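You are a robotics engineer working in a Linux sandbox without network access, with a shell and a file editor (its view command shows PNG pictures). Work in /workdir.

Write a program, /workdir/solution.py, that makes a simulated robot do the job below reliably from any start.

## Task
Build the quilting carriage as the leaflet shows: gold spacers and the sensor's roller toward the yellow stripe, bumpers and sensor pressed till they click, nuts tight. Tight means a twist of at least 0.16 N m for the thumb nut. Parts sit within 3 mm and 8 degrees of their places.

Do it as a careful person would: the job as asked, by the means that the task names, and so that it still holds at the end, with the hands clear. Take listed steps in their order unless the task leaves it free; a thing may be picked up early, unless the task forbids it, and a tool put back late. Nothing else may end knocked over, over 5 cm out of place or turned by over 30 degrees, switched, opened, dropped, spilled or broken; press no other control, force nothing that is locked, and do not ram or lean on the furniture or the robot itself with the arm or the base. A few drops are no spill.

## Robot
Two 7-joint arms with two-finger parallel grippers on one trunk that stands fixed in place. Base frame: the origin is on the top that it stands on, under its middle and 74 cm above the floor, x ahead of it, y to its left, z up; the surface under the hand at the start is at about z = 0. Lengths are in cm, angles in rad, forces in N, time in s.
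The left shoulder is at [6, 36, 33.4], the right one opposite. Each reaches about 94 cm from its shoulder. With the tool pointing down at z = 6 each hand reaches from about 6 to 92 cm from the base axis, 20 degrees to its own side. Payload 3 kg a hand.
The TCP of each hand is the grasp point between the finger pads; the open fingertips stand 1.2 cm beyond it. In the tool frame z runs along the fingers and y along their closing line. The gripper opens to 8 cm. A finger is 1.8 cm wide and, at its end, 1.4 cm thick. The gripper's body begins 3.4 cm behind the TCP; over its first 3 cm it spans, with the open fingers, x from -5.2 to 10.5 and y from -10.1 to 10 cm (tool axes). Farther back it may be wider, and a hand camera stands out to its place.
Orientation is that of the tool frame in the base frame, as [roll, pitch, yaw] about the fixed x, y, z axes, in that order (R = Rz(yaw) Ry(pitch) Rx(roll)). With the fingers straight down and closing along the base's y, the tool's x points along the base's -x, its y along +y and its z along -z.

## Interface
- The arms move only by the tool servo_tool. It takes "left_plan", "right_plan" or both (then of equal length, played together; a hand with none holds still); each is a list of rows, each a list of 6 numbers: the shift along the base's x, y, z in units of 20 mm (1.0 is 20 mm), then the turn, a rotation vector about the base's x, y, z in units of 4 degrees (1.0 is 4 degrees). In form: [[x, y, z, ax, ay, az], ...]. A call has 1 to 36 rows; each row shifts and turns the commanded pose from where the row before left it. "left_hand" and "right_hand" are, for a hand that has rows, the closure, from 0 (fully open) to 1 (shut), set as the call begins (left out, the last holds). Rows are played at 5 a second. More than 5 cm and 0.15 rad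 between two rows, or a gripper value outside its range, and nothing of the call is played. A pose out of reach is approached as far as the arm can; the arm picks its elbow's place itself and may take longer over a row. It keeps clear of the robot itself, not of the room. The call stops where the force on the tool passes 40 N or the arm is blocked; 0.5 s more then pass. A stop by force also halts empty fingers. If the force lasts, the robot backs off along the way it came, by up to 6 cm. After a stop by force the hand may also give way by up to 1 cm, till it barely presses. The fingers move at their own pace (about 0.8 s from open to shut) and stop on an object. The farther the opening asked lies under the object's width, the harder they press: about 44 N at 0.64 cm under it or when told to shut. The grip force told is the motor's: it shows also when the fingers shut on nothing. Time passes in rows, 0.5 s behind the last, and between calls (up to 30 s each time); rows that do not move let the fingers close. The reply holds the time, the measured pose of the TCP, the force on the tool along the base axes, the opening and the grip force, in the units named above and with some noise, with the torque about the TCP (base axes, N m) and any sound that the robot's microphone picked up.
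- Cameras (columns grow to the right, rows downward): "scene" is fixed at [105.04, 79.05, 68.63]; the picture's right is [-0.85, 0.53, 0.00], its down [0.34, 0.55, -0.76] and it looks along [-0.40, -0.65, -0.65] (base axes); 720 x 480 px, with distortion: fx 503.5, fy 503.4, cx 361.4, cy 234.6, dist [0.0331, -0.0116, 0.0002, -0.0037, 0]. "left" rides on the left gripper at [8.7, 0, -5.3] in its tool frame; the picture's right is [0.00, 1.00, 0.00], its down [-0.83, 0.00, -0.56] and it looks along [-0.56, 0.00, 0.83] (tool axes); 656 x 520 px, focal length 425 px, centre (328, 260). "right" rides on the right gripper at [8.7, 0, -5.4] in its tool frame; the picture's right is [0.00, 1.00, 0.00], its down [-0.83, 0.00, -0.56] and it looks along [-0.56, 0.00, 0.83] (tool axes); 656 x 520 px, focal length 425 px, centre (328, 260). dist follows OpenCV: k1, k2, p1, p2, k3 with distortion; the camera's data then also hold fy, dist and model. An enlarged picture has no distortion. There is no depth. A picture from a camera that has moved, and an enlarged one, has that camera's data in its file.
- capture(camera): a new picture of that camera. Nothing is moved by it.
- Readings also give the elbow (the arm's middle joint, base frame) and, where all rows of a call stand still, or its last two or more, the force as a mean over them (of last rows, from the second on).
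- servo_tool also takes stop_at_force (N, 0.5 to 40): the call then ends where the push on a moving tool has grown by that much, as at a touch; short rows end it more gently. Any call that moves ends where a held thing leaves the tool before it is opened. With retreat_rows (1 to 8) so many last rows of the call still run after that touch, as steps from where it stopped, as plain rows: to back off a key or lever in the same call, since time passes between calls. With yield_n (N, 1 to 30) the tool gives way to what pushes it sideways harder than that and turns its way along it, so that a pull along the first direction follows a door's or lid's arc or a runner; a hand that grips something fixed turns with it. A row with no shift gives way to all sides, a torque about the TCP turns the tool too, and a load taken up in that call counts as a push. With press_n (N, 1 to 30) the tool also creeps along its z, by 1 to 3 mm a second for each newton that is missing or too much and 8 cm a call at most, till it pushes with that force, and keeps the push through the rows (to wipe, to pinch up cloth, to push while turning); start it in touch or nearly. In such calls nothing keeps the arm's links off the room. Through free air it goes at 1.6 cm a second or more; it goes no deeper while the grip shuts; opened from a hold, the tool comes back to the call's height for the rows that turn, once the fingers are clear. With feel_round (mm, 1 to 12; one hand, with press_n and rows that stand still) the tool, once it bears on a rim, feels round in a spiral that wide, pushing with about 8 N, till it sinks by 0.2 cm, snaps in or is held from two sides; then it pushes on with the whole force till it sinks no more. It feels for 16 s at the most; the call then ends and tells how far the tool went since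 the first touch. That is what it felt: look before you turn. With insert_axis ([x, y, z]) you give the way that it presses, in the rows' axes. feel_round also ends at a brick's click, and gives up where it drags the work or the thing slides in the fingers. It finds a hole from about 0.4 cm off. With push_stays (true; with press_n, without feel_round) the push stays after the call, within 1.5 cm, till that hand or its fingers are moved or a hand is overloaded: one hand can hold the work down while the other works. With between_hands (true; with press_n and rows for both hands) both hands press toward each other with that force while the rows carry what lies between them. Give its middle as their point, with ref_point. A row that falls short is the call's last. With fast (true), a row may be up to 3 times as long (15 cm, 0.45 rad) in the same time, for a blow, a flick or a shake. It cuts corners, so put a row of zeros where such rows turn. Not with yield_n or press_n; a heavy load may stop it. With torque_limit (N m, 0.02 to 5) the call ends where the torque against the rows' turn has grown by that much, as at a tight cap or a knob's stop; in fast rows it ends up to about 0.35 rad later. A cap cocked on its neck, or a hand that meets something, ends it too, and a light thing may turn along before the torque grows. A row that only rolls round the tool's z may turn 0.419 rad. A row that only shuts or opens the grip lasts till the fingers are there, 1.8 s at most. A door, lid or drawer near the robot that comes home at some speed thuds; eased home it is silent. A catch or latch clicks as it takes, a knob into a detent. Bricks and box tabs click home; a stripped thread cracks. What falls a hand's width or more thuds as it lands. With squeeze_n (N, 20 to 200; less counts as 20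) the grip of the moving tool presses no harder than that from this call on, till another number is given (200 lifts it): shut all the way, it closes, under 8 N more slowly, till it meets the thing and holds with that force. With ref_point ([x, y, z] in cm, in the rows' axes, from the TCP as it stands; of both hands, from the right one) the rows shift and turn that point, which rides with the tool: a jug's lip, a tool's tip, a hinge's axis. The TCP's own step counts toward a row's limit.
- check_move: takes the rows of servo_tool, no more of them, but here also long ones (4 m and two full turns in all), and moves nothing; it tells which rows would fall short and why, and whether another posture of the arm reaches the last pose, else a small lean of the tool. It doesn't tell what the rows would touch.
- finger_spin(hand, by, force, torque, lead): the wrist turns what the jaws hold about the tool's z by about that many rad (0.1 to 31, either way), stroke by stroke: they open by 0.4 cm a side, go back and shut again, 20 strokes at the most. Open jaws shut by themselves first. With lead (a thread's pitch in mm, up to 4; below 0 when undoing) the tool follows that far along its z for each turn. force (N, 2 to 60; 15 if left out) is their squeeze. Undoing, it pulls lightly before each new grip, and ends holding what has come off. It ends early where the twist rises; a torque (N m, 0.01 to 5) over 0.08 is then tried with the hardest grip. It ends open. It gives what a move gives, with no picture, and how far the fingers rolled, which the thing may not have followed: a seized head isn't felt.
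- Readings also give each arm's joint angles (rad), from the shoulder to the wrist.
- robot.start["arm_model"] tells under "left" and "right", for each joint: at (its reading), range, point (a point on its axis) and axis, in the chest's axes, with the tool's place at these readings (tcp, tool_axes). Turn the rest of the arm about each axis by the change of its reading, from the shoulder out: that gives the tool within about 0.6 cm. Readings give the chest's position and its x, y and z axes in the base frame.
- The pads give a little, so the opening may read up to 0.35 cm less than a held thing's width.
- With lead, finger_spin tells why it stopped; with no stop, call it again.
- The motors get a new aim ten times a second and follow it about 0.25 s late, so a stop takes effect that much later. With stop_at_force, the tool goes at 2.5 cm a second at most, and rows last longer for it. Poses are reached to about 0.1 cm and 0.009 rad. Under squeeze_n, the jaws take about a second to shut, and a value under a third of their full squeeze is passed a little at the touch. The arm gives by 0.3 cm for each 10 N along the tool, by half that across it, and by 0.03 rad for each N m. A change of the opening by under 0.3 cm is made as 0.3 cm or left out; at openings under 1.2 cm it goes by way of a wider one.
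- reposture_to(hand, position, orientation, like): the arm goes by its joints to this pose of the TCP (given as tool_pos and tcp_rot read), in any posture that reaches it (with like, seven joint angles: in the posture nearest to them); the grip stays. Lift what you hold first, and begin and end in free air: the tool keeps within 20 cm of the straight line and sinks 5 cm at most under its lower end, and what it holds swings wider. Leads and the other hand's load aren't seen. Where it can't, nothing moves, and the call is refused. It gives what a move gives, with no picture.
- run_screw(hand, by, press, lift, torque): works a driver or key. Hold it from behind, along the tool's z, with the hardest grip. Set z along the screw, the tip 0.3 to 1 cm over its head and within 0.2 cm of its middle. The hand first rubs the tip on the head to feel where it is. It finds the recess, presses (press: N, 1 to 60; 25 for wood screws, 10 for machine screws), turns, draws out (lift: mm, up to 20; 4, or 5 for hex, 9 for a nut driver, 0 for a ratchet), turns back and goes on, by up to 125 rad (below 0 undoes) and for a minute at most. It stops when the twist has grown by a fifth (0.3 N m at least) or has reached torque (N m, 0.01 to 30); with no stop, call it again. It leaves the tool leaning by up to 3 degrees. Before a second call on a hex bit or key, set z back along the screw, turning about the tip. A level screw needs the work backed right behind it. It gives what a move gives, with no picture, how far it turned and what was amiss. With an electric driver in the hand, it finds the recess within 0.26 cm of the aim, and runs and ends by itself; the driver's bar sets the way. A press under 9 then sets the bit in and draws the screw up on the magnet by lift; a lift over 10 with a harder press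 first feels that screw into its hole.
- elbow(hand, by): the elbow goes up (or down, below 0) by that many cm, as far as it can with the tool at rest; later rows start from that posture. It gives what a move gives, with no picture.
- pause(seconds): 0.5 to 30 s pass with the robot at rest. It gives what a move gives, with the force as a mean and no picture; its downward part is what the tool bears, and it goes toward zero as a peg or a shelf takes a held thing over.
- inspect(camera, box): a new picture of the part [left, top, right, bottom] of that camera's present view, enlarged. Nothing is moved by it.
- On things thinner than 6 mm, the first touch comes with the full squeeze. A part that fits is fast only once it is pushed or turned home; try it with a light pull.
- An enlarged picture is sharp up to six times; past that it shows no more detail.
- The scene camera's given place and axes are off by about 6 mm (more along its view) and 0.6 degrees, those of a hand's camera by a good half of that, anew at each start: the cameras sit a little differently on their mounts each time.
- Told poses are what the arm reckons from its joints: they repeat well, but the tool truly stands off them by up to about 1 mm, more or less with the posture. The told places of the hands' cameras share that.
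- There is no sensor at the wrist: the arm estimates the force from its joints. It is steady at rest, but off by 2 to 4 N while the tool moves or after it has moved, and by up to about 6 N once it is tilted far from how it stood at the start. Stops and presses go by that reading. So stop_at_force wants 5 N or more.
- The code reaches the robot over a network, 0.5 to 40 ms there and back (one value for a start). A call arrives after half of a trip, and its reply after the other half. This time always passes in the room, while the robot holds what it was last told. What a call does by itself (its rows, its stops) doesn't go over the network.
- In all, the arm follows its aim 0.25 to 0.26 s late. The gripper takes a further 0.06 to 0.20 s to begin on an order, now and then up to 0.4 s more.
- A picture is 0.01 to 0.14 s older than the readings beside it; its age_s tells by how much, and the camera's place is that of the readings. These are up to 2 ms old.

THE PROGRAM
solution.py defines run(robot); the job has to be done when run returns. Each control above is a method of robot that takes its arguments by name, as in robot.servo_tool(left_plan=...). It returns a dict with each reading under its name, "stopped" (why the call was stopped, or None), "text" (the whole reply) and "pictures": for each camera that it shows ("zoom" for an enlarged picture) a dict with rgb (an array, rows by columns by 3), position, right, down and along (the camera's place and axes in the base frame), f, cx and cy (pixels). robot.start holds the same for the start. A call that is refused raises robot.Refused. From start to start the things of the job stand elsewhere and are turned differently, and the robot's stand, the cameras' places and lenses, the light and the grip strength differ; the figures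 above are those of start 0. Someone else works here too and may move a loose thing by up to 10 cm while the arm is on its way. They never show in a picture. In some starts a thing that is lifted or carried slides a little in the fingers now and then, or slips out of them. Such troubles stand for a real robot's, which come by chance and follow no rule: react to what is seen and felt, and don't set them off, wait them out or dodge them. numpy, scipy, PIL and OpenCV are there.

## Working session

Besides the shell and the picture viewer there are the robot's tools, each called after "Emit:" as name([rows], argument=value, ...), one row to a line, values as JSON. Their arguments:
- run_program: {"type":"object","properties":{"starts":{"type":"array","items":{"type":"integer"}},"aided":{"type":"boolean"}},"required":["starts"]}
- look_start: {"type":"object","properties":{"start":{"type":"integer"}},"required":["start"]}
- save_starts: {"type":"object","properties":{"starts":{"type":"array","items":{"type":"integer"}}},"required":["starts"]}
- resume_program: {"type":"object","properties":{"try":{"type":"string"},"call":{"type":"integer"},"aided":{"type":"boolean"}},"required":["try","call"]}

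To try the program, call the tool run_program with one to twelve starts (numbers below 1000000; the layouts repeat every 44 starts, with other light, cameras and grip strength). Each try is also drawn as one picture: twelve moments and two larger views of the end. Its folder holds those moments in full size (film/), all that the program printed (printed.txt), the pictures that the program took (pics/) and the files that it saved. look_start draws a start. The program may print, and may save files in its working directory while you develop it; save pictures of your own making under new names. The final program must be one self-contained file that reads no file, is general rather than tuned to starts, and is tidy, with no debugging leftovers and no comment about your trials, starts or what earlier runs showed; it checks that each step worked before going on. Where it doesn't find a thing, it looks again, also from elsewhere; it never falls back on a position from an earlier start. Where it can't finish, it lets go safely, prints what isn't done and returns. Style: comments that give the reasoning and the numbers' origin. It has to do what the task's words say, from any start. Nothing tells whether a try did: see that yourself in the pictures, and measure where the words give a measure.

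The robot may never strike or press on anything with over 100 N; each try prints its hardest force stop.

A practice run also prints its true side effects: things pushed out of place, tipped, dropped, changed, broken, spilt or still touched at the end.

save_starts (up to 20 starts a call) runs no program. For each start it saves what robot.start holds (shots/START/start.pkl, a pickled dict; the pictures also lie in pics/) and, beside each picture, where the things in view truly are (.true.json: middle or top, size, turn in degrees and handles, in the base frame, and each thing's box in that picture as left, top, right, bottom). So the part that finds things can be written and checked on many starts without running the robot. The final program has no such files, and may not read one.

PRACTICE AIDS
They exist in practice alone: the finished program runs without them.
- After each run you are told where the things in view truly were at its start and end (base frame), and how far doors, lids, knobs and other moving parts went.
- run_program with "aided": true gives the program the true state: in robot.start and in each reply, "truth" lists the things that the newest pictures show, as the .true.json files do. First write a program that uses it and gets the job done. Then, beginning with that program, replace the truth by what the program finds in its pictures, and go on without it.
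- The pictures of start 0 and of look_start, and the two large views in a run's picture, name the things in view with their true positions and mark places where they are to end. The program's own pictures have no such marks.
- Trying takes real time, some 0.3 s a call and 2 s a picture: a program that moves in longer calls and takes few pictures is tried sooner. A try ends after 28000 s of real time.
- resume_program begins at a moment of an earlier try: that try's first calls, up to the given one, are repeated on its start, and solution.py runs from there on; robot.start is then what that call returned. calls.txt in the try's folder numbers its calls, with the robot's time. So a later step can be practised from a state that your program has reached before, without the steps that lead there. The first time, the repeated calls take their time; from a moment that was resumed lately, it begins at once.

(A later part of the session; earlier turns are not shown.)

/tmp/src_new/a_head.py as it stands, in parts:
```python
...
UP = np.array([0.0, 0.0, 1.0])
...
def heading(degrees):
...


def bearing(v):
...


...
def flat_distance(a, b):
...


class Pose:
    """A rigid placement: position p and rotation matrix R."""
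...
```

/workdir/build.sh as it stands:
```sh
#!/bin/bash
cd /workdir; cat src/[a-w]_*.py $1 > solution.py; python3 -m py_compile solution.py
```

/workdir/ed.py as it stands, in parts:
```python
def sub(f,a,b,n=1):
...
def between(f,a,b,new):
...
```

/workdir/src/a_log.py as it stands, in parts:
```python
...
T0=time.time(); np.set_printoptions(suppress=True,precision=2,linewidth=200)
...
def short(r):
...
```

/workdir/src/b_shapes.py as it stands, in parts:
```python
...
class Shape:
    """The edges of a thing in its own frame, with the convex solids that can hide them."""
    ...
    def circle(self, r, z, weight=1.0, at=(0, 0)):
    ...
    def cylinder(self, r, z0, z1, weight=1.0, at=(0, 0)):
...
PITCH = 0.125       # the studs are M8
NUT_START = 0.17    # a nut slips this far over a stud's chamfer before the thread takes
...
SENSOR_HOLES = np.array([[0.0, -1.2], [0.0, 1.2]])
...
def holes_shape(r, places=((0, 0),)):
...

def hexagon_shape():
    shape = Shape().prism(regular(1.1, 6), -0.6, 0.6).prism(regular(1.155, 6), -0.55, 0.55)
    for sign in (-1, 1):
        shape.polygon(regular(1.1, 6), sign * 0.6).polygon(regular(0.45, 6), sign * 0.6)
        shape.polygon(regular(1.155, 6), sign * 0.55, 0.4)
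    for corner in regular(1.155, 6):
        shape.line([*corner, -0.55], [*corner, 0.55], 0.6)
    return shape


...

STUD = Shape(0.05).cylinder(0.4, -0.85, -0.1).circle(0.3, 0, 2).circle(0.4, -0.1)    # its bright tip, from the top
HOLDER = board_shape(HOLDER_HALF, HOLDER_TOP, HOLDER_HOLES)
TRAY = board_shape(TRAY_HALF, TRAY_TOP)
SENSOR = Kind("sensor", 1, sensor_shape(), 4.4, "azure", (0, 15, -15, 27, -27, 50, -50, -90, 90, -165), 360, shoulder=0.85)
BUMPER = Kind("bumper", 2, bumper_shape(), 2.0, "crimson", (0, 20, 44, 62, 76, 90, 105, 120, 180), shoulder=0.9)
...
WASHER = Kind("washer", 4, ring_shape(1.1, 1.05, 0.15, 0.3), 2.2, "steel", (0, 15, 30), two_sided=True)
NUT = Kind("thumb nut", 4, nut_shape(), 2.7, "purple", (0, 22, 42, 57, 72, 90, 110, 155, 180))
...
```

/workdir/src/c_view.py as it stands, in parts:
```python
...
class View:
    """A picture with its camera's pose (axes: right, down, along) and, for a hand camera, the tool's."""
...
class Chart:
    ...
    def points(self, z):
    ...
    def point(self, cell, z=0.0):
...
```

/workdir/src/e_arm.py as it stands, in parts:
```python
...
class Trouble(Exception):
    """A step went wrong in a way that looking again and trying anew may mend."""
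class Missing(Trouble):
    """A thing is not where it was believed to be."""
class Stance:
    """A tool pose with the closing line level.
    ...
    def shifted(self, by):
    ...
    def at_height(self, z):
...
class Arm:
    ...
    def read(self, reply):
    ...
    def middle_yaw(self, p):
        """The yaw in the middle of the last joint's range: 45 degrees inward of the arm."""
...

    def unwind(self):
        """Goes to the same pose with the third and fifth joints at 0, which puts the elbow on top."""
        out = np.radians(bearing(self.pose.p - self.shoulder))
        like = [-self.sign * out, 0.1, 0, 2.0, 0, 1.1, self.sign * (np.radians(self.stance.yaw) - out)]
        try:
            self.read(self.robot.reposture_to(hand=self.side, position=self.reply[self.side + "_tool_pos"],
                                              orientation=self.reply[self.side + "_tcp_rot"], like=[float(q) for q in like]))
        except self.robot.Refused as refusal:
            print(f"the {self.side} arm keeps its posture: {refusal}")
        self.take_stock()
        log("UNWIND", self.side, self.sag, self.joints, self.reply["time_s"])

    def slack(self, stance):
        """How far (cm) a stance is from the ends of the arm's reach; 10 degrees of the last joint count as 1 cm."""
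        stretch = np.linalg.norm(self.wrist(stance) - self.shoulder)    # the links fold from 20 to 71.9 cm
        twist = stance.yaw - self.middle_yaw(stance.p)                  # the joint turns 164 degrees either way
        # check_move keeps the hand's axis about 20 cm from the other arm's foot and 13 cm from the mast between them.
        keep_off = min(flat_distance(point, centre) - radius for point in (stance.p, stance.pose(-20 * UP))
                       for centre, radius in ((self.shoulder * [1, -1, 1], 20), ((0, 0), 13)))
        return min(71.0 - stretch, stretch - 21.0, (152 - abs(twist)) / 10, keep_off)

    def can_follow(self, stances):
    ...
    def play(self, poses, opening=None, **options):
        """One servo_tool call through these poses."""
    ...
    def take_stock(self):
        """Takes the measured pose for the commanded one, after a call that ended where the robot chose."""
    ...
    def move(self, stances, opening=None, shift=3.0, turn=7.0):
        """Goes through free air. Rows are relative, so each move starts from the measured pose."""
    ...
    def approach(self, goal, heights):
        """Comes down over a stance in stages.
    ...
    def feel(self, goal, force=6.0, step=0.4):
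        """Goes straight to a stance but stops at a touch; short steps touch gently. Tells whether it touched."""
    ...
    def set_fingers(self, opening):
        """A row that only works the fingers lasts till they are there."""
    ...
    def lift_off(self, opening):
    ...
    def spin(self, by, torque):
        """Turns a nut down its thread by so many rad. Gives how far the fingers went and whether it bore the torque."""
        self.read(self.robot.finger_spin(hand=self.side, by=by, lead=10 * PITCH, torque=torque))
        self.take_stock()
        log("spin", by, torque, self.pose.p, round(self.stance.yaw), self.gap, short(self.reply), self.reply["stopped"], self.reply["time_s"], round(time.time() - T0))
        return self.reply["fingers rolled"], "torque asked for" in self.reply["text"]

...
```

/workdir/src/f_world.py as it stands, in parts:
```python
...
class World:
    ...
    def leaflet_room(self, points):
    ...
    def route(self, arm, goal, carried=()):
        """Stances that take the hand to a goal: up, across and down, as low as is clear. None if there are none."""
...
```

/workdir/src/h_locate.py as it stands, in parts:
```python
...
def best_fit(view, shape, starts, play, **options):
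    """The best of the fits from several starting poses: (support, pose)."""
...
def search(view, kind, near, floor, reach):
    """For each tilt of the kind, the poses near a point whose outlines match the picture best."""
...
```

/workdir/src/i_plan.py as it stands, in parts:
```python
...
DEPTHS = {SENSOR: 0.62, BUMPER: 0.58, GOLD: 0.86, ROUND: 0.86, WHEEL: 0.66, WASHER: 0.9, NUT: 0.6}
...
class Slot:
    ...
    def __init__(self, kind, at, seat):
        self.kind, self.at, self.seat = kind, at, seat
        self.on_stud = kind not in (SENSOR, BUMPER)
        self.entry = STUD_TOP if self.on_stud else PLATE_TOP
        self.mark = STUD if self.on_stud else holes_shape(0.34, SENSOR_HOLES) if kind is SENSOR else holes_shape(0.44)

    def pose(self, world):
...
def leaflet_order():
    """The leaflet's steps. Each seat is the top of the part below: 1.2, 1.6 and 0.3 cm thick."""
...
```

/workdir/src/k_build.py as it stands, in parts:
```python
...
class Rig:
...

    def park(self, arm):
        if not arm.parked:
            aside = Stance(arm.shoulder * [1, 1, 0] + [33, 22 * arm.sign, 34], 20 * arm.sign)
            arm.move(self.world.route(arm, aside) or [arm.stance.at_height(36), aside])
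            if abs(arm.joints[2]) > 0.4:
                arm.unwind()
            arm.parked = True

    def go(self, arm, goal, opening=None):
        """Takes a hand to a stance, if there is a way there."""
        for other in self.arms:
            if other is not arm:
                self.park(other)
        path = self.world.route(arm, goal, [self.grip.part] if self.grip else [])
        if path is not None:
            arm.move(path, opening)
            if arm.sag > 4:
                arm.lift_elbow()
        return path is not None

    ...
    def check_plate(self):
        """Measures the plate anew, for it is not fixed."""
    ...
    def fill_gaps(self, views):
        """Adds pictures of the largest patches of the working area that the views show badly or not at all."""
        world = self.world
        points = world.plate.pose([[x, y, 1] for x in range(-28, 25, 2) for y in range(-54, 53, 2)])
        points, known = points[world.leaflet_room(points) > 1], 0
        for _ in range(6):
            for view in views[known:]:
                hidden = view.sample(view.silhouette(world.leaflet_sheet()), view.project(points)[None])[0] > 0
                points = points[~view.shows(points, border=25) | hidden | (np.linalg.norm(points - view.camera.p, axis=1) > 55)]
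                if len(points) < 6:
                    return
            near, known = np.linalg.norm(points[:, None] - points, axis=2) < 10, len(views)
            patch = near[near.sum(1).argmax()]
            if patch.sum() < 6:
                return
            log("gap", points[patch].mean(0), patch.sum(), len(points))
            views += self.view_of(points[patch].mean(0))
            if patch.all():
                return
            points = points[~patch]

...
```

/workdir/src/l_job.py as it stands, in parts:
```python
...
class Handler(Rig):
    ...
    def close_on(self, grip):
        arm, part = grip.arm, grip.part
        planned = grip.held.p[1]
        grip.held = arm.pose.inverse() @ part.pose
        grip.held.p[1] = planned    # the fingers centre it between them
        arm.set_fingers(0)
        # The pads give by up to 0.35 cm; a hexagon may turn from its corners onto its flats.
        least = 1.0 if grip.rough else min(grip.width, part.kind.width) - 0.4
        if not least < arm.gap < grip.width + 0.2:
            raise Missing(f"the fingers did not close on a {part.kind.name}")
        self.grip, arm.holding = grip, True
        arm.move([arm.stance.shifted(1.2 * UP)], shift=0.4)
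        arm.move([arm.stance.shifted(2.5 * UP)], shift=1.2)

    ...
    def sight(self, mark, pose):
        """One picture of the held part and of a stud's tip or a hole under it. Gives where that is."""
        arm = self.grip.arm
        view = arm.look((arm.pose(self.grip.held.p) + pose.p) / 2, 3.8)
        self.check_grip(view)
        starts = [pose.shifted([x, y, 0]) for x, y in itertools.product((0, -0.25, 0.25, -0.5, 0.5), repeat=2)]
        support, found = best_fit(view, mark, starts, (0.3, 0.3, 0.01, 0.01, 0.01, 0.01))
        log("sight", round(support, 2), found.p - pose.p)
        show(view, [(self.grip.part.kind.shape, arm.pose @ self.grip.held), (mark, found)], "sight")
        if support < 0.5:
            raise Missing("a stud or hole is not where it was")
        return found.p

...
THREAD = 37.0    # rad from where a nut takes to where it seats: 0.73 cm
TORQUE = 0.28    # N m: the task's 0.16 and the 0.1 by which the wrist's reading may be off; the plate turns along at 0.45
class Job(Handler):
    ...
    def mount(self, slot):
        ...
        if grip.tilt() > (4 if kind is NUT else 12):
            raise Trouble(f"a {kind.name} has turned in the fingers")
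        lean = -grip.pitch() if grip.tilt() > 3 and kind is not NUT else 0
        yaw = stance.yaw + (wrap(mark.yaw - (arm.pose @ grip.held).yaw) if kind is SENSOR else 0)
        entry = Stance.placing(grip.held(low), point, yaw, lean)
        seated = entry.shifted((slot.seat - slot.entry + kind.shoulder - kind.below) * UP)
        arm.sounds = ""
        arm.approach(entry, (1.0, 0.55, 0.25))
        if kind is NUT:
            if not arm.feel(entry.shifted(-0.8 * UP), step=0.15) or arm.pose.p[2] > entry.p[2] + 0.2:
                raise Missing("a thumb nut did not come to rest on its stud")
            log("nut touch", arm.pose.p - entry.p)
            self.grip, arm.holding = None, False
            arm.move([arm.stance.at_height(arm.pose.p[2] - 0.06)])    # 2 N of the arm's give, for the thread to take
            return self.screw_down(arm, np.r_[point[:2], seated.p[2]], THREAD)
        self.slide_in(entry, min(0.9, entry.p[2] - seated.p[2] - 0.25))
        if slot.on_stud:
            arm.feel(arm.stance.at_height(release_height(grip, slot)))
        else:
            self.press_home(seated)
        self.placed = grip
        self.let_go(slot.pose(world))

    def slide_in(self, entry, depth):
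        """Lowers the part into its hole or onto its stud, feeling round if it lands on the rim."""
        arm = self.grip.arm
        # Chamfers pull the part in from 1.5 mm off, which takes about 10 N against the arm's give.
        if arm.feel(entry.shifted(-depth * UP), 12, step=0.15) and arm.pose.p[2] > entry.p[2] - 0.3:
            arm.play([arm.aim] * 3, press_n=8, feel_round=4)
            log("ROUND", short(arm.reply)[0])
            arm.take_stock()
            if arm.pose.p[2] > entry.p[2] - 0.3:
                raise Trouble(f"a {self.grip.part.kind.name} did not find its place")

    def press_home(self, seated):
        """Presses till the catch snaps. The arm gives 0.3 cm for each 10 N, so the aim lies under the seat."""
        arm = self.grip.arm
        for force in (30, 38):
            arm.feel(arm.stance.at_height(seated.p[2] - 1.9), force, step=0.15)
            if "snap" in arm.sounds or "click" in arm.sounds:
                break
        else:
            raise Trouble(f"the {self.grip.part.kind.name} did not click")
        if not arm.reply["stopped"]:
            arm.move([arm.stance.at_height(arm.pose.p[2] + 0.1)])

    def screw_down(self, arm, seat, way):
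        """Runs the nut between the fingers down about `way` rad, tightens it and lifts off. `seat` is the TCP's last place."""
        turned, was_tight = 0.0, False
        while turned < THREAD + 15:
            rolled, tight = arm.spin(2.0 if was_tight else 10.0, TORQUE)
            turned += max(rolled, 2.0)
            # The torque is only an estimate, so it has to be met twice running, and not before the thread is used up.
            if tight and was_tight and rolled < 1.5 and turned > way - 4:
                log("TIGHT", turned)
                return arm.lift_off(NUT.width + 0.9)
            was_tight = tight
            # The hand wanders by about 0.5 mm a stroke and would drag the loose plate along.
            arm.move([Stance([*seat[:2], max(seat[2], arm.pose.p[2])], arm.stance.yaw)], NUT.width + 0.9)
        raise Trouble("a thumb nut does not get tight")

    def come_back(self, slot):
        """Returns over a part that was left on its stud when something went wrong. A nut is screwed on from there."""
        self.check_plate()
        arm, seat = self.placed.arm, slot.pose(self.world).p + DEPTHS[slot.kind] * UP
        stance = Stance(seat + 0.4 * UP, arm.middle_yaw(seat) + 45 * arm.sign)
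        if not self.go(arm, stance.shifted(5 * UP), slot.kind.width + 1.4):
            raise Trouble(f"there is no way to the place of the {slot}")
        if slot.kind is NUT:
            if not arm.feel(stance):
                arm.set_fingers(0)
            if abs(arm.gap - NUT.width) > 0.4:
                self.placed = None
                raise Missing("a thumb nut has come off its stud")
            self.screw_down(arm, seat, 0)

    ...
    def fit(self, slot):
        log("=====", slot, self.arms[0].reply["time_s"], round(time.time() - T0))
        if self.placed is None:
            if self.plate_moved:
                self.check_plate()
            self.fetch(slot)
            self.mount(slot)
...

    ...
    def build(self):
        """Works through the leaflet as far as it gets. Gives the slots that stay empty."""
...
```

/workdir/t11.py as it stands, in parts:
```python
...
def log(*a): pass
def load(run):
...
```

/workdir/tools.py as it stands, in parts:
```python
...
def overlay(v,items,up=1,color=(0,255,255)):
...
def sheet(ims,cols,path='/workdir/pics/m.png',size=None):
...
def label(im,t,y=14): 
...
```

```bash
cd /workdir && grep -n "nut touch" runs/0*/log.txt | grep -- "-0.05\]\|0.06\]\|0.69\]\|-0.12\]\| 0\.  \]"; cat ed.py; cat tools.py | head -60; cat src/h_locate.py
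```

```text
runs/021_start20/log.txt:714:nut touch [ 0.02  0.   -0.12]
runs/021_start25/log.txt:851:nut touch [0.05 0.04 0.06]
runs/021_start32/log.txt:855:nut touch [-0.04  0.01 -0.05]
runs/021_start7/log.txt:885:nut touch [-0.   -0.01  0.69]
runs/023_start29/log.txt:304:nut touch [ 0.01 -0.03  0.  ]
def sub(f,a,b,n=1):
    s=open('/workdir/src/'+f).read(); assert s.count(a)>=1,(f,a); open('/workdir/src/'+f,'w').write(s.replace(a,b) if n==0 else s.replace(a,b,n))
def between(f,a,b,new):
    s=open('/workdir/src/'+f).read(); i=s.index(a); j=s.index(b,i+1) if b else len(s); open('/workdir/src/'+f,'w').write(s[:i]+new+s[j:])
import pickle,json,time,glob,sys
import numpy as np, cv2
exec(''.join(open(f).read() for f in sorted(glob.glob('/workdir/src/[a-w]_*.py'))))
np.set_printoptions(suppress=True,precision=3,linewidth=170)
def mkview(rgb,p,R,f,tp=None,tR=None,c=(328,260),corr=Pose(),gap=8):
    return View(dict(rgb=rgb,position=p,right=R[:,0],down=R[:,1],along=R[:,2],f=f,cx=c[0],cy=c[1]),corr,None if tp is None else Pose(tp,tR),gap)
def overlay(v,items,up=1,color=(0,255,255)):
    im=cv2.resize(v.rgb,None,fx=up,fy=up,interpolation=cv2.INTER_CUBIC)
    for shape,pose in items:
        e=shape.outline(pose.local(v.camera.p)); P=pose(e[:,:3]); P=P[v.shows(P)]
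        for u in v.project(P): cv2.circle(im,tuple(((u+.5)*up*4-2).astype(int)),4,color,-1,shift=2)
    return im
def sheet(ims,cols,path='/workdir/pics/m.png',size=None):
    if size: ims=[cv2.resize(i,size,interpolation=cv2.INTER_AREA) for i in ims]
    ims=list(ims)+[0*ims[0]]*(-len(ims)%cols)
    cv2.imwrite(path,np.vstack([np.hstack(ims[i:i+cols]) for i in range(0,len(ims),cols)])[...,::-1])
def label(im,t,y=14): 
    cv2.putText(im,str(t),(3,y),0,0.45,(0,0,0),3); cv2.putText(im,str(t),(3,y),0,0.45,(255,255,0),1); return im
# ---------------------------------------------------------------- locating a part in close pictures

class EdgeSearch:
    """Slides outlines over a picture, to get within the 3 mm from which `fit_pose` finds its way."""

    SCALE = 16    # px to the cm; attitudes 15 degrees apart move an edge by up to 2 px at this scale

    def __init__(self, view, near, reach):
        self.view, self.zoom, self.span = view, self.SCALE / view.scale(near), int(reach * self.SCALE)
        small = cv2.resize(view.smooth, None, fx=self.zoom, fy=self.zoom, interpolation=cv2.INTER_AREA)
        small = cv2.GaussianBlur(small, (0, 0), 0.5)
        dx, dy = (cv2.Sobel(small, -1, k, 1 - k) / 8 / (small.mean(2, keepdims=True) + 20) for k in (1, 0))
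        xx, xy, yy = (dx * dx).sum(2), (dx * dy).sum(2), (dy * dy).sum(2)
        strength, direction = np.clip((np.sqrt(xx + yy) - 0.03) / 0.12, 0, 1), np.arctan2(2 * xy, xx - yy) / 2
        # The edges are sorted into eight directions. What lies far outside the picture falls on the empty margin.
        self.margin = 2 * self.span + 1
        self.channels = [np.pad(cv2.GaussianBlur(strength * np.cos(direction - k * np.pi / 8) ** 8, (0, 0), 0.7), self.margin)
                         for k in range(8)]
        # A board's edge is stronger than dull steel's, so where the ground is known, a part's middle should not be on it.
        filled = np.zeros_like(strength) if view.ground is None else cv2.resize(1 - view.ground.astype(np.float32), strength.shape[::-1])
        self.filled = np.pad(cv2.GaussianBlur(filled, (0, 0), 0.4 * self.SCALE), self.margin)

    def slide(self, shape, pose):
        """The best level shift of a pose: (score, pose)."""
        view, span, size = self.view, self.span, 2 * self.span + 1
        edges = shape.outline(pose.local(view.camera.p), every=2)
        uv, middle = view.project(pose(edges[:, :3])), view.project(pose.p)
        along = view.project(pose(edges[:, :3] + 0.01 * edges[:, 3:6])) - uv
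        bins = np.round(np.arctan2(-along[:, 0], along[:, 1]) / np.pi * 8).astype(int) % 8
        cells = np.round((np.vstack([uv, middle]) + 0.5) * self.zoom - 0.5).astype(int) + self.margin - span
        cells = np.clip(cells, 0, np.array(self.filled.shape[::-1]) - size)
        terms = zip(cells, [self.channels[k] for k in bins] + [self.filled], np.r_[edges[:, 6] / edges[:, 6].sum(), 0.3])
        score = sum(weight * channel[v:v + size, u:u + size] for (u, v), channel, weight in terms)
        shift = (np.array(np.unravel_index(score.argmax(), score.shape))[::-1] - span) / self.zoom
        return score.max(), Pose(view.on_level(middle + shift, pose.p[2]), pose.R)


def best_fit(view, shape, starts, play, **options):
    """The best of the fits from several starting poses: (support, pose)."""
    fits = [fit_pose([view], shape, start, play, **options) for start in starts]
    return max(((edge_support([view], shape, fit), fit) for fit in fits), key=lambda item: item[0])


def search(view, kind, near, floor, reach):
    """For each tilt of the kind, the poses near a point whose outlines match the picture best."""
    edges, found = EdgeSearch(view, near, reach), []
    for tilt, R in kind.attitudes():
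        score, pose = edges.slide(kind.shape, Pose(view.on_level(view.project(near), floor + kind.shape.lowest(R)), R))
        found.append((score, tilt, pose))
    found.sort(key=lambda item: -item[0])
    best = []
    for score, tilt, pose in found:
        rivals = [other.axis for t, other in best if t == tilt]
        rivals += [-axis for axis in rivals if kind.two_sided]
        if score > 0.6 * found[0][0] and len(rivals) < 3 + 2 * kind.two_sided and all(angle_between(pose.axis, axis) > 25 for axis in rivals):
            best.append((tilt, pose))
    return [pose for rank, (tilt, pose) in enumerate(best) if rank < 12 or tilt == 0]


def coverage(views, shape, pose):
    """How well the silhouette covers what is not mat, wood or plate, and leaves ground round it: -1 to 1."""
    scores = []
    for view in views:
        ground, mask = view.ground, view.silhouette([pose(corners) for corners in shape.corners])
        rim = (cv2.distanceTransform(1 - mask, cv2.DIST_L2, 3) < 0.3 * view.scale(pose.p)) & (mask == 0)
        if rim.any() and mask.any():
            hollow = ground[mask > 0].mean()    # up to 0.5 for steel, which mirrors the mat
            scores.append(ground[rim].mean() - hollow if hollow < 0.75 else -1.0)
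    return np.mean(scores) if scores else 0.0


def refine(views, kind, pose, floor):
    """Fits a rough pose that rests on a floor, level if it nearly is. Gives (score, pose)."""
    view = views[-1]
    pose = Pose(view.on_level(view.project(pose.p), floor + kind.shape.lowest(pose.R)), pose.R)
    level = min(pose.tilt, 180 - pose.tilt) < 0.5
    pose = fit_pose(views, kind.shape, pose, (0.3, 0.3, 0.3, *([0.01 if level else 10] * 2), 10), floor)
    # Most parts lie level, so that attitude gets the benefit of the doubt.
    return edge_support(views, kind.shape, pose) + 0.5 * coverage(views, kind.shape, pose) + 0.04 * level, pose


def locate(views, kind, near, world, reach=1.6, earlier=None):
    """The best pose of a part near a point: (score, pose). The last view is searched, all are fitted."""
    colours = Colours(views[-1].smooth, views[-1].mat)
    views[-1].ground = colours.ground
    if world.plate.outside(near) < reach + kind.radius:
        views[-1].ground = colours.ground | colours.black | (colours.yellow & (views[-1].silhouette(world.stripe()) > 0))
    floors = world.floors_near(near, reach + kind.radius, kind)
    middle = min(floors, key=lambda floor: abs(floor + kind.below - near[2]))
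    poses = search(views[-1], kind, near, middle, reach) + ([] if earlier is None else [earlier])
    fits = [refine(views, kind, pose, floor) for pose in poses for floor in world.floors_near(pose.p, kind.radius, kind)]
    score, pose = max(fits, key=lambda fit: fit[0])
    if kind.two_sided and pose.tilt > 90:
        pose = pose @ Pose(R=np.diag([1.0, -1, -1]))
    return score, pose
```

```bash
cd /workdir && python3 - <<'E'
from ed import *
sub('b_shapes.py','''def hexagon_shape():''','''def stud_shape():
    """A stud's bright tip, from its top."""
    return Shape(0.05).cylinder(0.4, -0.85, -0.1).circle(0.3, 0, 2).circle(0.4, -0.1)


def stack_shape():
    """The tip hardly shows against a white wheel, whose top lies 1.3 cm under it; so that wheel's rim goes with it."""
    return stud_shape().circle(2.33, -1.3, 0.3).circle(2.4, -1.37, 0.15).cylinder(2.4, -1.7, -1.37, 0.5).cylinder(2.33, -1.7, -1.3, 0)


def hexagon_shape():''')
sub('b_shapes.py','''STUD = Shape(0.05).cylinder(0.4, -0.85, -0.1).circle(0.3, 0, 2).circle(0.4, -0.1)    # its bright tip, from the top
''','''STUD, STACK = stud_shape(), stack_shape()
''')
sub('i_plan.py','''        self.mark = STUD if self.on_stud else holes_shape(0.34, SENSOR_HOLES) if kind is SENSOR else holes_shape(0.44)
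''','''        self.mark = {SENSOR: holes_shape(0.34, SENSOR_HOLES), BUMPER: holes_shape(0.44), WASHER: STACK, NUT: STACK}.get(kind, STUD)
''')
E
cat > t13.py <<'E'
from t11 import *
ims=[]
for run in sys.argv[1:]:
    d='/workdir/runs/'+run; L=open(d+'/log.txt').read().split('\n')
    cal=[np.array(re.findall(r'-?\d+\.\d*',l.split(']')[0]),float) for l in L if l.startswith('calib')]
    if len(cal)<2: continue
    cal={'right':cal[0],'left':cal[1]}
    zs=[f for f in sorted(glob.glob(d+'/pics/*.json'),key=lambda f:int(os.path.basename(f).split('_')[0])) if 'zoom' in f]
    slot=''
    for i,l in enumerate(L):
        if l.startswith('====='): slot=l
        if re.match(r'   [lr] \d',l): side='left' if l[3]=='l' else 'right'; gap=float(l.split('gap')[1].split()[0]); tp=np.array(re.search(r'\[(.*?)\]',l)[1].split(),float)
        if l.startswith('sight') and ('washer' in slot or 'nut' in slot):
            n=int(L[i+1].strip()[2:-1]); f=zs[n-1]
            p=json.load(open(f)); p['rgb']=cv2.imread(f[:-4]+'png')[...,::-1]
            p['position']=np.array(p['position'])-cal[side][8]*UP
            v=View(p,Pose(cal[side][:3]),None,gap,np.array([60,110,80.]))
            pose=Pose([tp[0],tp[1],5.1])
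            starts=[pose.shifted([x,y,0]) for x,y in itertools.product((0,-.25,.25,-.5,.5),repeat=2)]
            a=best_fit(v,STUD,starts,(.3,.3,.01,.01,.01,.01)); b=best_fit(v,STACK,starts,(.3,.3,.01,.01,.01,.01))
            dd=flat_distance(a[1].p,b[1].p)
            print(run,n,slot[6:11],l[:32],'| stud',round(a[0],2),'stack',round(b[0],2),(b[1].p-pose.p)[:2].round(2),'diff',round(dd,3),flush=True)
            if dd>0.06 or b[0]<0.6: ims.append(label(overlay(v,[(STACK,b[1])]),f'{run} {n}'))
if ims: sheet(ims[:12],4,size=(492,390))
E
python3 t13.py $(cd runs; ls -d 021_* 023_*) | awk '{print}' | cut -c1-140
```

```text
021_start11 65 washe sight 0.79 [ 0.01 -0.09 -0.  ] | stud 0.8 stack 0.77 [-0.   -0.15] diff 0.019
021_start11 69 washe sight 0.88 [ 0.07 -0.06  0.  ] | stud 0.88 stack 0.8 [ 0.12 -0.08] diff 0.012
021_start11 73 washe sight 0.81 [-0.02 -0.16 -0.  ] | stud 0.82 stack 0.66 [ 0.08 -0.15] diff 0.003
021_start11 77 washe sight 0.9 [ 0.03 -0.1  -0.  ] | stud 0.9 stack 0.88 [-0.01 -0.08] diff 0.002
021_start11 81 thumb sight 0.89 [ 0.02 -0.09  0.  ] | stud 0.89 stack 0.84 [-0.02 -0.04] diff 0.012
021_start11 85 thumb sight 0.92 [-0.12 -0.17  0.  ] | stud 0.92 stack 0.85 [-0.08 -0.27] diff 0.012
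021_start11 89 thumb sight 0.9 [-0.01 -0.14 -0.  ] | stud 0.9 stack 0.74 [-0.04 -0.12] diff 0.001
021_start11 93 thumb sight 0.89 [-0.05 -0.1  -0.  ] | stud 0.89 stack 0.75 [ 0.03 -0.14] diff 0.006
021_start20 60 washe sight 0.85 [-0.11 -0.07 -0.  ] | stud 0.85 stack 0.78 [-0.14  0.02] diff 0.019
021_start20 64 washe sight 0.87 [-0.15 -0.05 -0.  ] | stud 0.87 stack 0.81 [-0.1   0.01] diff 0.015
021_start20 68 washe sight 0.9 [-0.09 -0.02  0.  ] | stud 0.9 stack 0.86 [0.01 0.07] diff 0.01
021_start20 72 washe sight 0.8 [-0.13  0.01 -0.  ] | stud 0.8 stack 0.69 [-0.16  0.02] diff 0.012
021_start20 76 thumb sight 0.9 [-0.08 -0.04  0.  ] | stud 0.9 stack 0.88 [-0.06  0.02] diff 0.009
021_start20 80 thumb sight 0.89 [-0.13  0.01  0.  ] | stud 0.89 stack 0.87 [-0.23  0.1 ] diff 0.003
021_start20 84 thumb sight 0.88 [ 0.01 -0.01  0.  ] | stud 0.88 stack 0.69 [-0.06  0.09] diff 0.07
021_start20 89 thumb sight 0.39 [0.31 0.26 0.  ] | stud 0.4 stack 0.34 [0.26 0.26] diff 0.229
021_start25 71 washe sight 0.83 [-0.01 -0.02 -0.  ] | stud 0.83 stack 0.79 [ 0.07 -0.09] diff 0.004
021_start25 75 washe sight 0.79 [ 0.    0.01 -0.  ] | stud 0.79 stack 0.65 [ 0.08 -0.02] diff 0.001
021_start25 79 washe sight 0.77 [-0.01 -0.02 -0.  ] | stud 0.77 stack 0.66 [ 0.2  -0.07] diff 0.002
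021_start25 83 washe sight 0.8 [-0.01 -0.02 -0.  ] | stud 0.8 stack 0.73 [ 0.09 -0.15] diff 0.017
021_start25 87 thumb sight 0.73 [-0.   -0.01 -0.  ] | stud 0.73 stack 0.76 [0.19 0.1 ] diff 0.011
021_start25 91 thumb sight 0.89 [-0.25 -0.18 -0.  ] | stud 0.89 stack 0.73 [-0.04 -0.09] diff 0.006
021_start25 97 thumb sight 0.89 [ 0.01 -0.08 -0.  ] | stud 0.89 stack 0.81 [ 0.1  -0.09] diff 0.008
021_start25 103 thumb sight 0.28 [ 0.25  0.03 -0.  ] | stud 0.29 stack 0.22 [0.03 0.03] diff 0.007
021_start25 106 thumb sight 0.89 [-0.02 -0.04 -0.  ] | stud 0.88 stack 0.7 [ 0.04 -0.1 ] diff 0.004
021_start32 61 washe sight 0.81 [-0.02  0.05 -0.  ] | stud 0.8 stack 0.79 [-0.03  0.22] diff 0.008
021_start32 65 washe sight 0.81 [-0.01  0.03 -0.  ] | stud 0.81 stack 0.78 [0.09 0.14] diff 0.006
021_start32 69 washe sight 0.76 [-0.03  0.01 -0.  ] | stud 0.77 stack 0.71 [-0.05  0.11] diff 0.011
021_start32 73 washe sight 0.83 [-0.02 -0.02 -0.  ] | stud 0.83 stack 0.77 [0.04 0.07] diff 0.014
021_start32 77 thumb sight 0.62 [-0.02  0.04 -0.  ] | stud 0.61 stack 0.71 [-0.19  0.1 ] diff 0.009
021_start32 81 thumb sight 0.79 [-0.53 -0.18 -0.  ] | stud 0.79 stack 0.79 [-0.6  -0.16] diff 0.022
021_start32 87 thumb sight 0.66 [-0.05  0.04 -0.  ] | stud 0.65 stack 0.75 [-0.2   0.15] diff 0.009
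021_start32 95 thumb sight 0.85 [-0.23  0.25 -0.  ] | stud 0.85 stack 0.74 [-0.3   0.31] diff 0.008
021_start44 63 washe sight 0.89 [-0.02 -0.08 -0.  ] | stud 0.89 stack 0.86 [-0.07 -0.09] diff 0.006
021_start44 67 washe sight 0.87 [-0.05 -0.05 -0.  ] | stud 0.87 stack 0.83 [-0.05 -0.11] diff 0.009
021_start44 71 washe sight 0.88 [ 0.   -0.06 -0.  ] | stud 0.88 stack 0.81 [-0.02 -0.04] diff 0.009
021_start44 75 washe sight 0.85 [-0.03 -0.06 -0.  ] | stud 0.85 stack 0.8 [-0.04 -0.03] diff 0.012
021_start44 79 thumb sight 0.89 [-0.   -0.07 -0.  ] | stud 0.89 stack 0.88 [-0.03 -0.13] diff 0.007
021_start44 83 thumb sight 0.9 [-0.22 -0.17 -0.  ] | stud 0.9 stack 0.82 [-0.17 -0.19] diff 0.011
021_start44 87 thumb sight 0.89 [ 0.01 -0.03 -0.  ] | stud 0.9 stack 0.85 [-0.07 -0.  ] diff 0.01
021_start44 91 thumb sight 0.88 [-0.07  0.15 -0.  ] | stud 0.87 stack 0.8 [-0.07  0.08] diff 0.03
021_start7 64 washe sight 0.87 [-0.09 -0.03 -0.  ] | stud 0.87 stack 0.72 [-0.08  0.01] diff 0.004
021_start7 68 washe sight 0.87 [-0.1   0.01 -0.  ] | stud 0.87 stack 0.85 [-0.15 -0.02] diff 0.015
021_start7 72 washe sight 0.86 [-0.1 -0.  -0. ] | stud 0.86 stack 0.79 [-0.14  0.04] diff 0.004
021_start7 76 washe sight 0.87 [-0.08  0.02  0.  ] | stud 0.87 stack 0.66 [-0.09  0.07] diff 0.004
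021_start7 80 thumb sight 0.88 [-0.08 -0.01  0.  ] | stud 0.88 stack 0.74 [-0.13 -0.01] diff 0.005
021_start7 84 thumb sight 0.91 [-0.3  -0.07 -0.  ] | stud 0.9 stack 0.65 [-0.37 -0.05] diff 0.033
021_start7 90 thumb sight 0.53 [-0.52 -0.03  0.  ] | stud 0.55 stack 0.41 [-0.52 -0.01] diff 0.009
021_start7 94 thumb sight 0.86 [-0.05  0.04  0.  ] | stud 0.85 stack 0.83 [-0.05  0.03] diff 0.007
023_start11 30 washe sight 0.78 [-0.09 -0.05 -0.  ] | stud 0.78 stack 0.78 [-0.1  -0.18] diff 0.005
023_start11 34 thumb sight 0.9 [-0.1  -0.05 -0.  ] | stud 0.91 stack 0.87 [-0.01 -0.15] diff 0.009
023_start15 33 washe sight 0.87 [-0.02 -0.01 -0.  ] | stud 0.86 stack 0.82 [-0.06 -0.06] diff 0.004
023_start15 37 thumb sight 0.85 [-0.01 -0.01 -0.  ] | stud 0.85 stack 0.82 [-0.11 -0.05] diff 0.004
023_start16 29 washe sight 0.82 [ 0.02  0.06 -0.  ] | stud 0.82 stack 0.69 [0.05 0.03] diff 0.007
023_start16 36 thumb sight 0.89 [0.02 0.09 0.  ] | stud 0.88 stack 0.82 [0.15 0.11] diff 0.008
023_start20 36 washe sight 0.76 [ 0.01  0.01 -0.  ] | stud 0.75 stack 0.71 [0.02 0.07] diff 0.044
023_start20 40 thumb sight 0.79 [0.   0.01 0.  ] | stud 0.78 stack 0.74 [0.03 0.09] diff 0.027
023_start24 29 washe sight 0.9 [-0.06 -0.02  0.  ] | stud 0.9 stack 0.85 [-0.08  0.07] diff 0.006
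023_start24 33 thumb sight 0.71 [-0.05 -0.03 -0.  ] | stud 0.71 stack 0.75 [-0.06  0.02] diff 0.004
023_start29 30 washe sight 0.69 [-0.03  0.03 -0.  ] | stud 0.69 stack 0.53 [-0.06  0.1 ] diff 0.005
023_start29 34 thumb sight 0.6 [-0.62  0.02 -0.  ] | stud 0.6 stack 0.5 [ 0.08 -0.01] diff 0.597
023_start29 37 thumb sight 0.6 [-0.01 -0.   -0.  ] | stud 0.6 stack 0.58 [0.05 0.07] diff 0.006
023_start3 27 washe sight 0.72 [-0.09  0.04 -0.  ] | stud 0.72 stack 0.7 [0.02 0.07] diff 0.027
023_start3 33 thumb sight 0.8 [-0.1   0.05  0.  ] | stud 0.8 stack 0.78 [-0.08  0.16] diff 0.006
023_start31 27 washe sight 0.9 [-0.08 -0.   -0.  ] | stud 0.9 stack 0.84 [-0.11  0.05] diff 0.007
023_start31 34 thumb sight 0.87 [-0.05  0.02 -0.  ] | stud 0.87 stack 0.81 [-0.04  0.06] diff 0.014
023_start41 29 washe sight 0.71 [-0.08  0.   -0.  ] | stud 0.71 stack 0.75 [-0.22  0.03] diff 0.006
023_start41 33 thumb sight 0.88 [-0.09  0.01 -0.  ] | stud 0.87 stack 0.81 [-0.16 -0.03] diff 0.006
023_start7 29 washe sight 0.85 [-0.02  0.02 -0.  ] | stud 0.85 stack 0.77 [-0.04  0.09] diff 0.006
023_start7 33 thumb sight 0.92 [-0.08  0.02 -0.  ] | stud 0.91 stack 0.78 [-0.18  0.16] diff 0.009
023_start8 33 washe sight 0.79 [0.01 0.02 0.  ] | stud 0.79 stack 0.79 [-0.13 -0.02] diff 0.009
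023_start8 37 thumb sight 0.89 [ 0.02  0.02 -0.  ] | stud 0.89 stack 0.86 [-0.06 -0.01] diff 0.005
```

```bash
cd /workdir && python3 - <<'E'
from ed import *
sub('l_job.py','''        if support < 0.5:
            raise Missing("a stud or hole is not where it was")''','''        if support < 0.4:
            raise Missing("a stud or hole is not where it was")''')
between('l_job.py','''        if kind is NUT:
            if not arm.feel(entry.shifted(-0.8''','''        self.slide_in(entry''','''        if kind is NUT:
            self.start_nut(entry)
            return self.screw_down(arm, np.r_[point[:2], seated.p[2]], THREAD)
''')
between('l_job.py','''    def slide_in(self''','''    def press_home''','''    def slide_in(self, entry, depth):
        """Lowers the part into its hole or onto its stud."""
        # Chamfers pull the part in from 1.5 mm off, which takes about 10 N against the arm's give.
        if self.grip.arm.feel(entry.shifted(-depth * UP), 12, step=0.15):
            self.feel_round(entry.p[2] - 0.3)

    def feel_round(self, height):
        """Feels round with a part that has touched down, if the hand is over a height: then it stands on a rim."""
        arm = self.grip.arm
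        if arm.pose.p[2] > height:
            arm.play([arm.aim] * 3, press_n=8, feel_round=4)
            log("ROUND", short(arm.reply)[0], arm.pose.p[2] - height)
            arm.take_stock()
        if arm.pose.p[2] > height:
            raise Trouble(f"a {self.grip.part.kind.name} did not find its place")

    def start_nut(self, entry):
        """Sets the held nut on its stud's chamfer, where it stays by itself."""
        arm = self.grip.arm
        if not arm.feel(entry.shifted(-0.8 * UP), step=0.15) or arm.pose.p[2] > entry.p[2] + 0.3:
            raise Missing("a thumb nut did not come to rest on its stud")
        log("nut touch", arm.pose.p - entry.p)
        self.feel_round(entry.p[2] - NUT_START / 3)
        self.grip, arm.holding = None, False
        arm.move([arm.stance.at_height(arm.pose.p[2] - 0.06)])    # 2 N of the arm's give, for the thread to take

''')
between('l_job.py','''    def screw_down(self''','''    def come_back''','''    def screw_down(self, arm, seat, way):
        """Runs the nut between the fingers down about `way` rad, tightens it and lifts off. `seat` is the TCP's last place."""
        turned = 0.0
        while turned < THREAD + 15:
            rolled, tight = arm.spin(10.0, TORQUE)
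            turned += max(rolled, 2.0)
            if arm.gap < NUT.width - 0.4:
                raise Missing("the fingers lost a thumb nut")
            if tight and turned > way - 4:    # any earlier, it has only caught on something
                log("TIGHT", turned)
                return arm.lift_off(NUT.width + 0.9)
            # The hand wanders by up to 1 mm a stroke; it would drag the loose plate along or climb off the nut.
            height = max(0, way - turned) * PITCH / (2 * np.pi)
            arm.move([Stance(seat + height * UP, arm.stance.yaw)], NUT.width + 0.9)
        raise Trouble("a thumb nut does not get tight")

''')
sub('e_arm.py','''        # check_move keeps the hand's axis about 20 cm from the other arm's foot and 13 cm from the mast between them.
        keep_off = min(flat_distance(point, centre) - radius for point in (stance.p, stance.pose(-20 * UP))
                       for centre, radius in ((self.shoulder * [1, -1, 1], 20), ((0, 0), 13)))
        return min(71.0 - stretch, stretch - 21.0, (152 - abs(twist)) / 10, keep_off)
''','''        swing = bearing(stance.p - self.shoulder)                       # from behind its foot the arm finds no way back
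        # check_move keeps the hand's axis about 12 cm from its own foot, 20 from the other and 13 from the mast.
        keep_off = min(flat_distance(point, centre) - radius for point in (stance.p, stance.pose(-20 * UP))
                       for centre, radius in ((self.shoulder, 12), (self.shoulder * [1, -1, 1], 20), ((0, 0), 13)))
        return min(71.0 - stretch, stretch - 21.0, (152 - abs(twist)) / 10, (125 - abs(swing)) / 10, keep_off)
''')
between('e_arm.py','''    def unwind(self):''','''    def slack(self''','''    def reposture(self, stance):
        """Goes to a stance by the joints, with the third and fifth at 0, which puts the elbow on top."""
        out = np.radians(bearing(stance.p - self.shoulder))
        like = [-self.sign * out, 0.1, 0, 2.0, 0, 1.1, self.sign * (np.radians(stance.yaw) - out)]
        self.read(self.robot.reposture_to(hand=self.side, position=(stance.p - self.bias).tolist(), like=[float(q) for q in like],
                                          orientation=Rotation.from_matrix(stance.R).as_euler("xyz").tolist()))
        self.take_stock()
        log("UNWIND", self.side, self.sag, self.joints, self.reply["time_s"])

''')
between('k_build.py','''    def park(self, arm):''','''    def go(self''','''    def park(self, arm):
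        """Takes a hand aside and unwinds its arm. Where no straight way leads there, it rises and goes by its joints."""
        if not arm.parked:
            aside = Stance(arm.shoulder * [1, 1, 0] + [33, 22 * arm.sign, 34], 20 * arm.sign)
            path = self.world.route(arm, aside)
            with contextlib.suppress(*([] if path else [Trouble])):
                arm.move(path or [arm.stance.at_height(36)])
            if not path or abs(arm.joints[2]) > 0.4:
                with contextlib.suppress(*([self.robot.Refused] if path else [])):
                    arm.reposture(aside)
            arm.parked = True

''')
sub('k_build.py','''        points, known = points[world.leaflet_room(points) > 1], 0''','''        points, known = points[(world.leaflet_room(points) > 1) & (points[:, 0] > 0)], 0''')
E
grep -n "unwind" src/*.py; grep -h "UNWIND" runs/023*/log.txt | head -5; grep -c "keeps its posture" runs/02[13]*/printed.txt
```

```text
src/k_build.py:48:        """Takes a hand aside and unwinds its arm. Where no straight way leads there, it rises and goes by its joints."""
UNWIND left 0.033491268448955225 [-0.572, -0.471, -0.016, 2.525, -0.009, 1.089, -0.236] 4.2
UNWIND left 0.06397617963118307 [-0.571, -0.473, -0.014, 2.529, -0.01, 1.087, -0.229] 83.7
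UNWIND right 0.06663825377758315 [-0.574, -0.469, -0.017, 2.522, -0.003, 1.089, -0.236] 35.1
UNWIND right 0.06847766524991528 [-0.571, -0.469, -0.012, 2.527, -0.012, 1.084, -0.223] 175.2
UNWIND left 0.0627910234517941 [-0.567, -0.471, -0.019, 2.527, -0.012, 1.082, -0.227] 83.5
runs/021_start11/printed.txt:0
runs/021_start20/printed.txt:0
runs/021_start25/printed.txt:0
runs/021_start3/printed.txt:0
runs/021_start32/printed.txt:0
runs/021_start42/printed.txt:0
runs/021_start44/printed.txt:0
runs/021_start7/printed.txt:0
runs/023_start11/printed.txt:0
runs/023_start15/printed.txt:0
runs/023_start16/printed.txt:0
runs/023_start20/printed.txt:0
runs/023_start24/printed.txt:0
runs/023_start29/printed.txt:0
runs/023_start3/printed.txt:0
runs/023_start31/printed.txt:0
runs/023_start41/printed.txt:0
runs/023_start42/printed.txt:0
runs/023_start7/printed.txt:0
runs/023_start8/printed.txt:0
```

```bash
cd /workdir && python3 - <<'E'
from ed import *
between('k_build.py','''    def park(self, arm):''','''    def go(self''','''    def park(self, arm):
        """Takes a hand aside and unwinds its arm. Where no straight way leads there, it rises and goes by its joints."""
        if not arm.parked:
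            aside = Stance(arm.shoulder * [1, 1, 0] + [33, 22 * arm.sign, 34], 20 * arm.sign)
            path = self.world.route(arm, aside)
            rises = ([arm.stance.at_height(z)] for z in (36, 30, 24))
            arm.move(path or next(filter(arm.can_follow, rises), [arm.stance]))
            if (not path or abs(arm.joints[2]) > 0.4) and not arm.reposture(aside) and not path:
                raise Trouble(f"the {arm.side} hand cannot be taken aside")
            arm.parked = True

''')
between('e_arm.py','''    def reposture(self''','''    def slack(self''','''    def reposture(self, stance):
        """Goes to a stance by the joints, with the third and fifth at 0, which puts the elbow on top. Tells if it could."""
        out = np.radians(bearing(stance.p - self.shoulder))
        like = np.array([-self.sign * out, 0.1, 0, 2.0, 0, 1.1, self.sign * (np.radians(stance.yaw) - out)])
        try:
            self.read(self.robot.reposture_to(hand=self.side, position=(stance.p - self.bias).tolist(), like=like.tolist(),
                                              orientation=Rotation.from_matrix(stance.R).as_euler("xyz").tolist()))
        except self.robot.Refused:
            return False
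        self.take_stock()
        log("UNWIND", self.side, self.sag, self.joints, self.reply["time_s"])
        return True

''')
sub('l_job.py','''                arm.set_fingers(0)
            if abs(arm.gap - NUT.width) > 0.4:''','''                arm.set_fingers(NUT.width - 0.8)
            if abs(arm.gap - NUT.width) > 0.4:''')
sub('e_arm.py','''self.gap, short(self.reply), self.reply["stopped"], self.reply["time_s"]''','''self.gap, self.reply["fingers rolled"], self.reply["strokes"], self.reply["stopped"], self.reply["time_s"]''')
sub('l_job.py','''log("=====", slot, self.arms[0].reply["time_s"], round(time.time() - T0))''','''log("=====", slot, max(arm.reply["time_s"] for arm in self.arms), round(time.time() - T0))''')
E
cat > src/x_full.py <<'E'


def run(robot):
    job = Job(robot)
    sight0, count = Job.sight, [0]
    def sight1(self, mark, pose):
        p = sight0(self, mark, pose)
        if self.grip.part.kind is NUT:
            count[0] += 1
            if count[0] == 2:
                log("OFFSET injected")
                p = p + 0.3 * heading(p[0] * 1e4)
        return p
    Job.sight = sight1
    todo = job.build()
    print("not done: " + "; ".join(map(str, todo)) if todo else "the carriage is built")
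    if not todo:
        slot = leaflet_order()[-1]
        job.check_plate()
        arm = job.arms[0]
        seat = slot.pose(job.world).p + DEPTHS[NUT] * UP
        stance = Stance(seat, arm.middle_yaw(seat))
        if job.go(arm, stance.shifted(5 * UP), 4.1):
            arm.approach(stance, (2, 1))
            arm.feel(stance)
            arm.set_fingers(0)
            out = []
            for step in [0] + [0.5] * 12 + [2] * 4 + [0.5] * 3:
                arm.stance = Stance(arm.stance.p, arm.stance.yaw + step)
                arm.play([arm.stance.pose] * 4)
                out.append((round(bearing(arm.pose.R[:, 1]) - 90, 1), round(arm.reply["left_moment"][2], 2)))
            log("LOOSEN", [(float(a), float(b)) for a, b in out])
            arm.lift_off(3.6)
            job.check_plate()
E
./build.sh src/x_full.py
```

```text
(no output)
```

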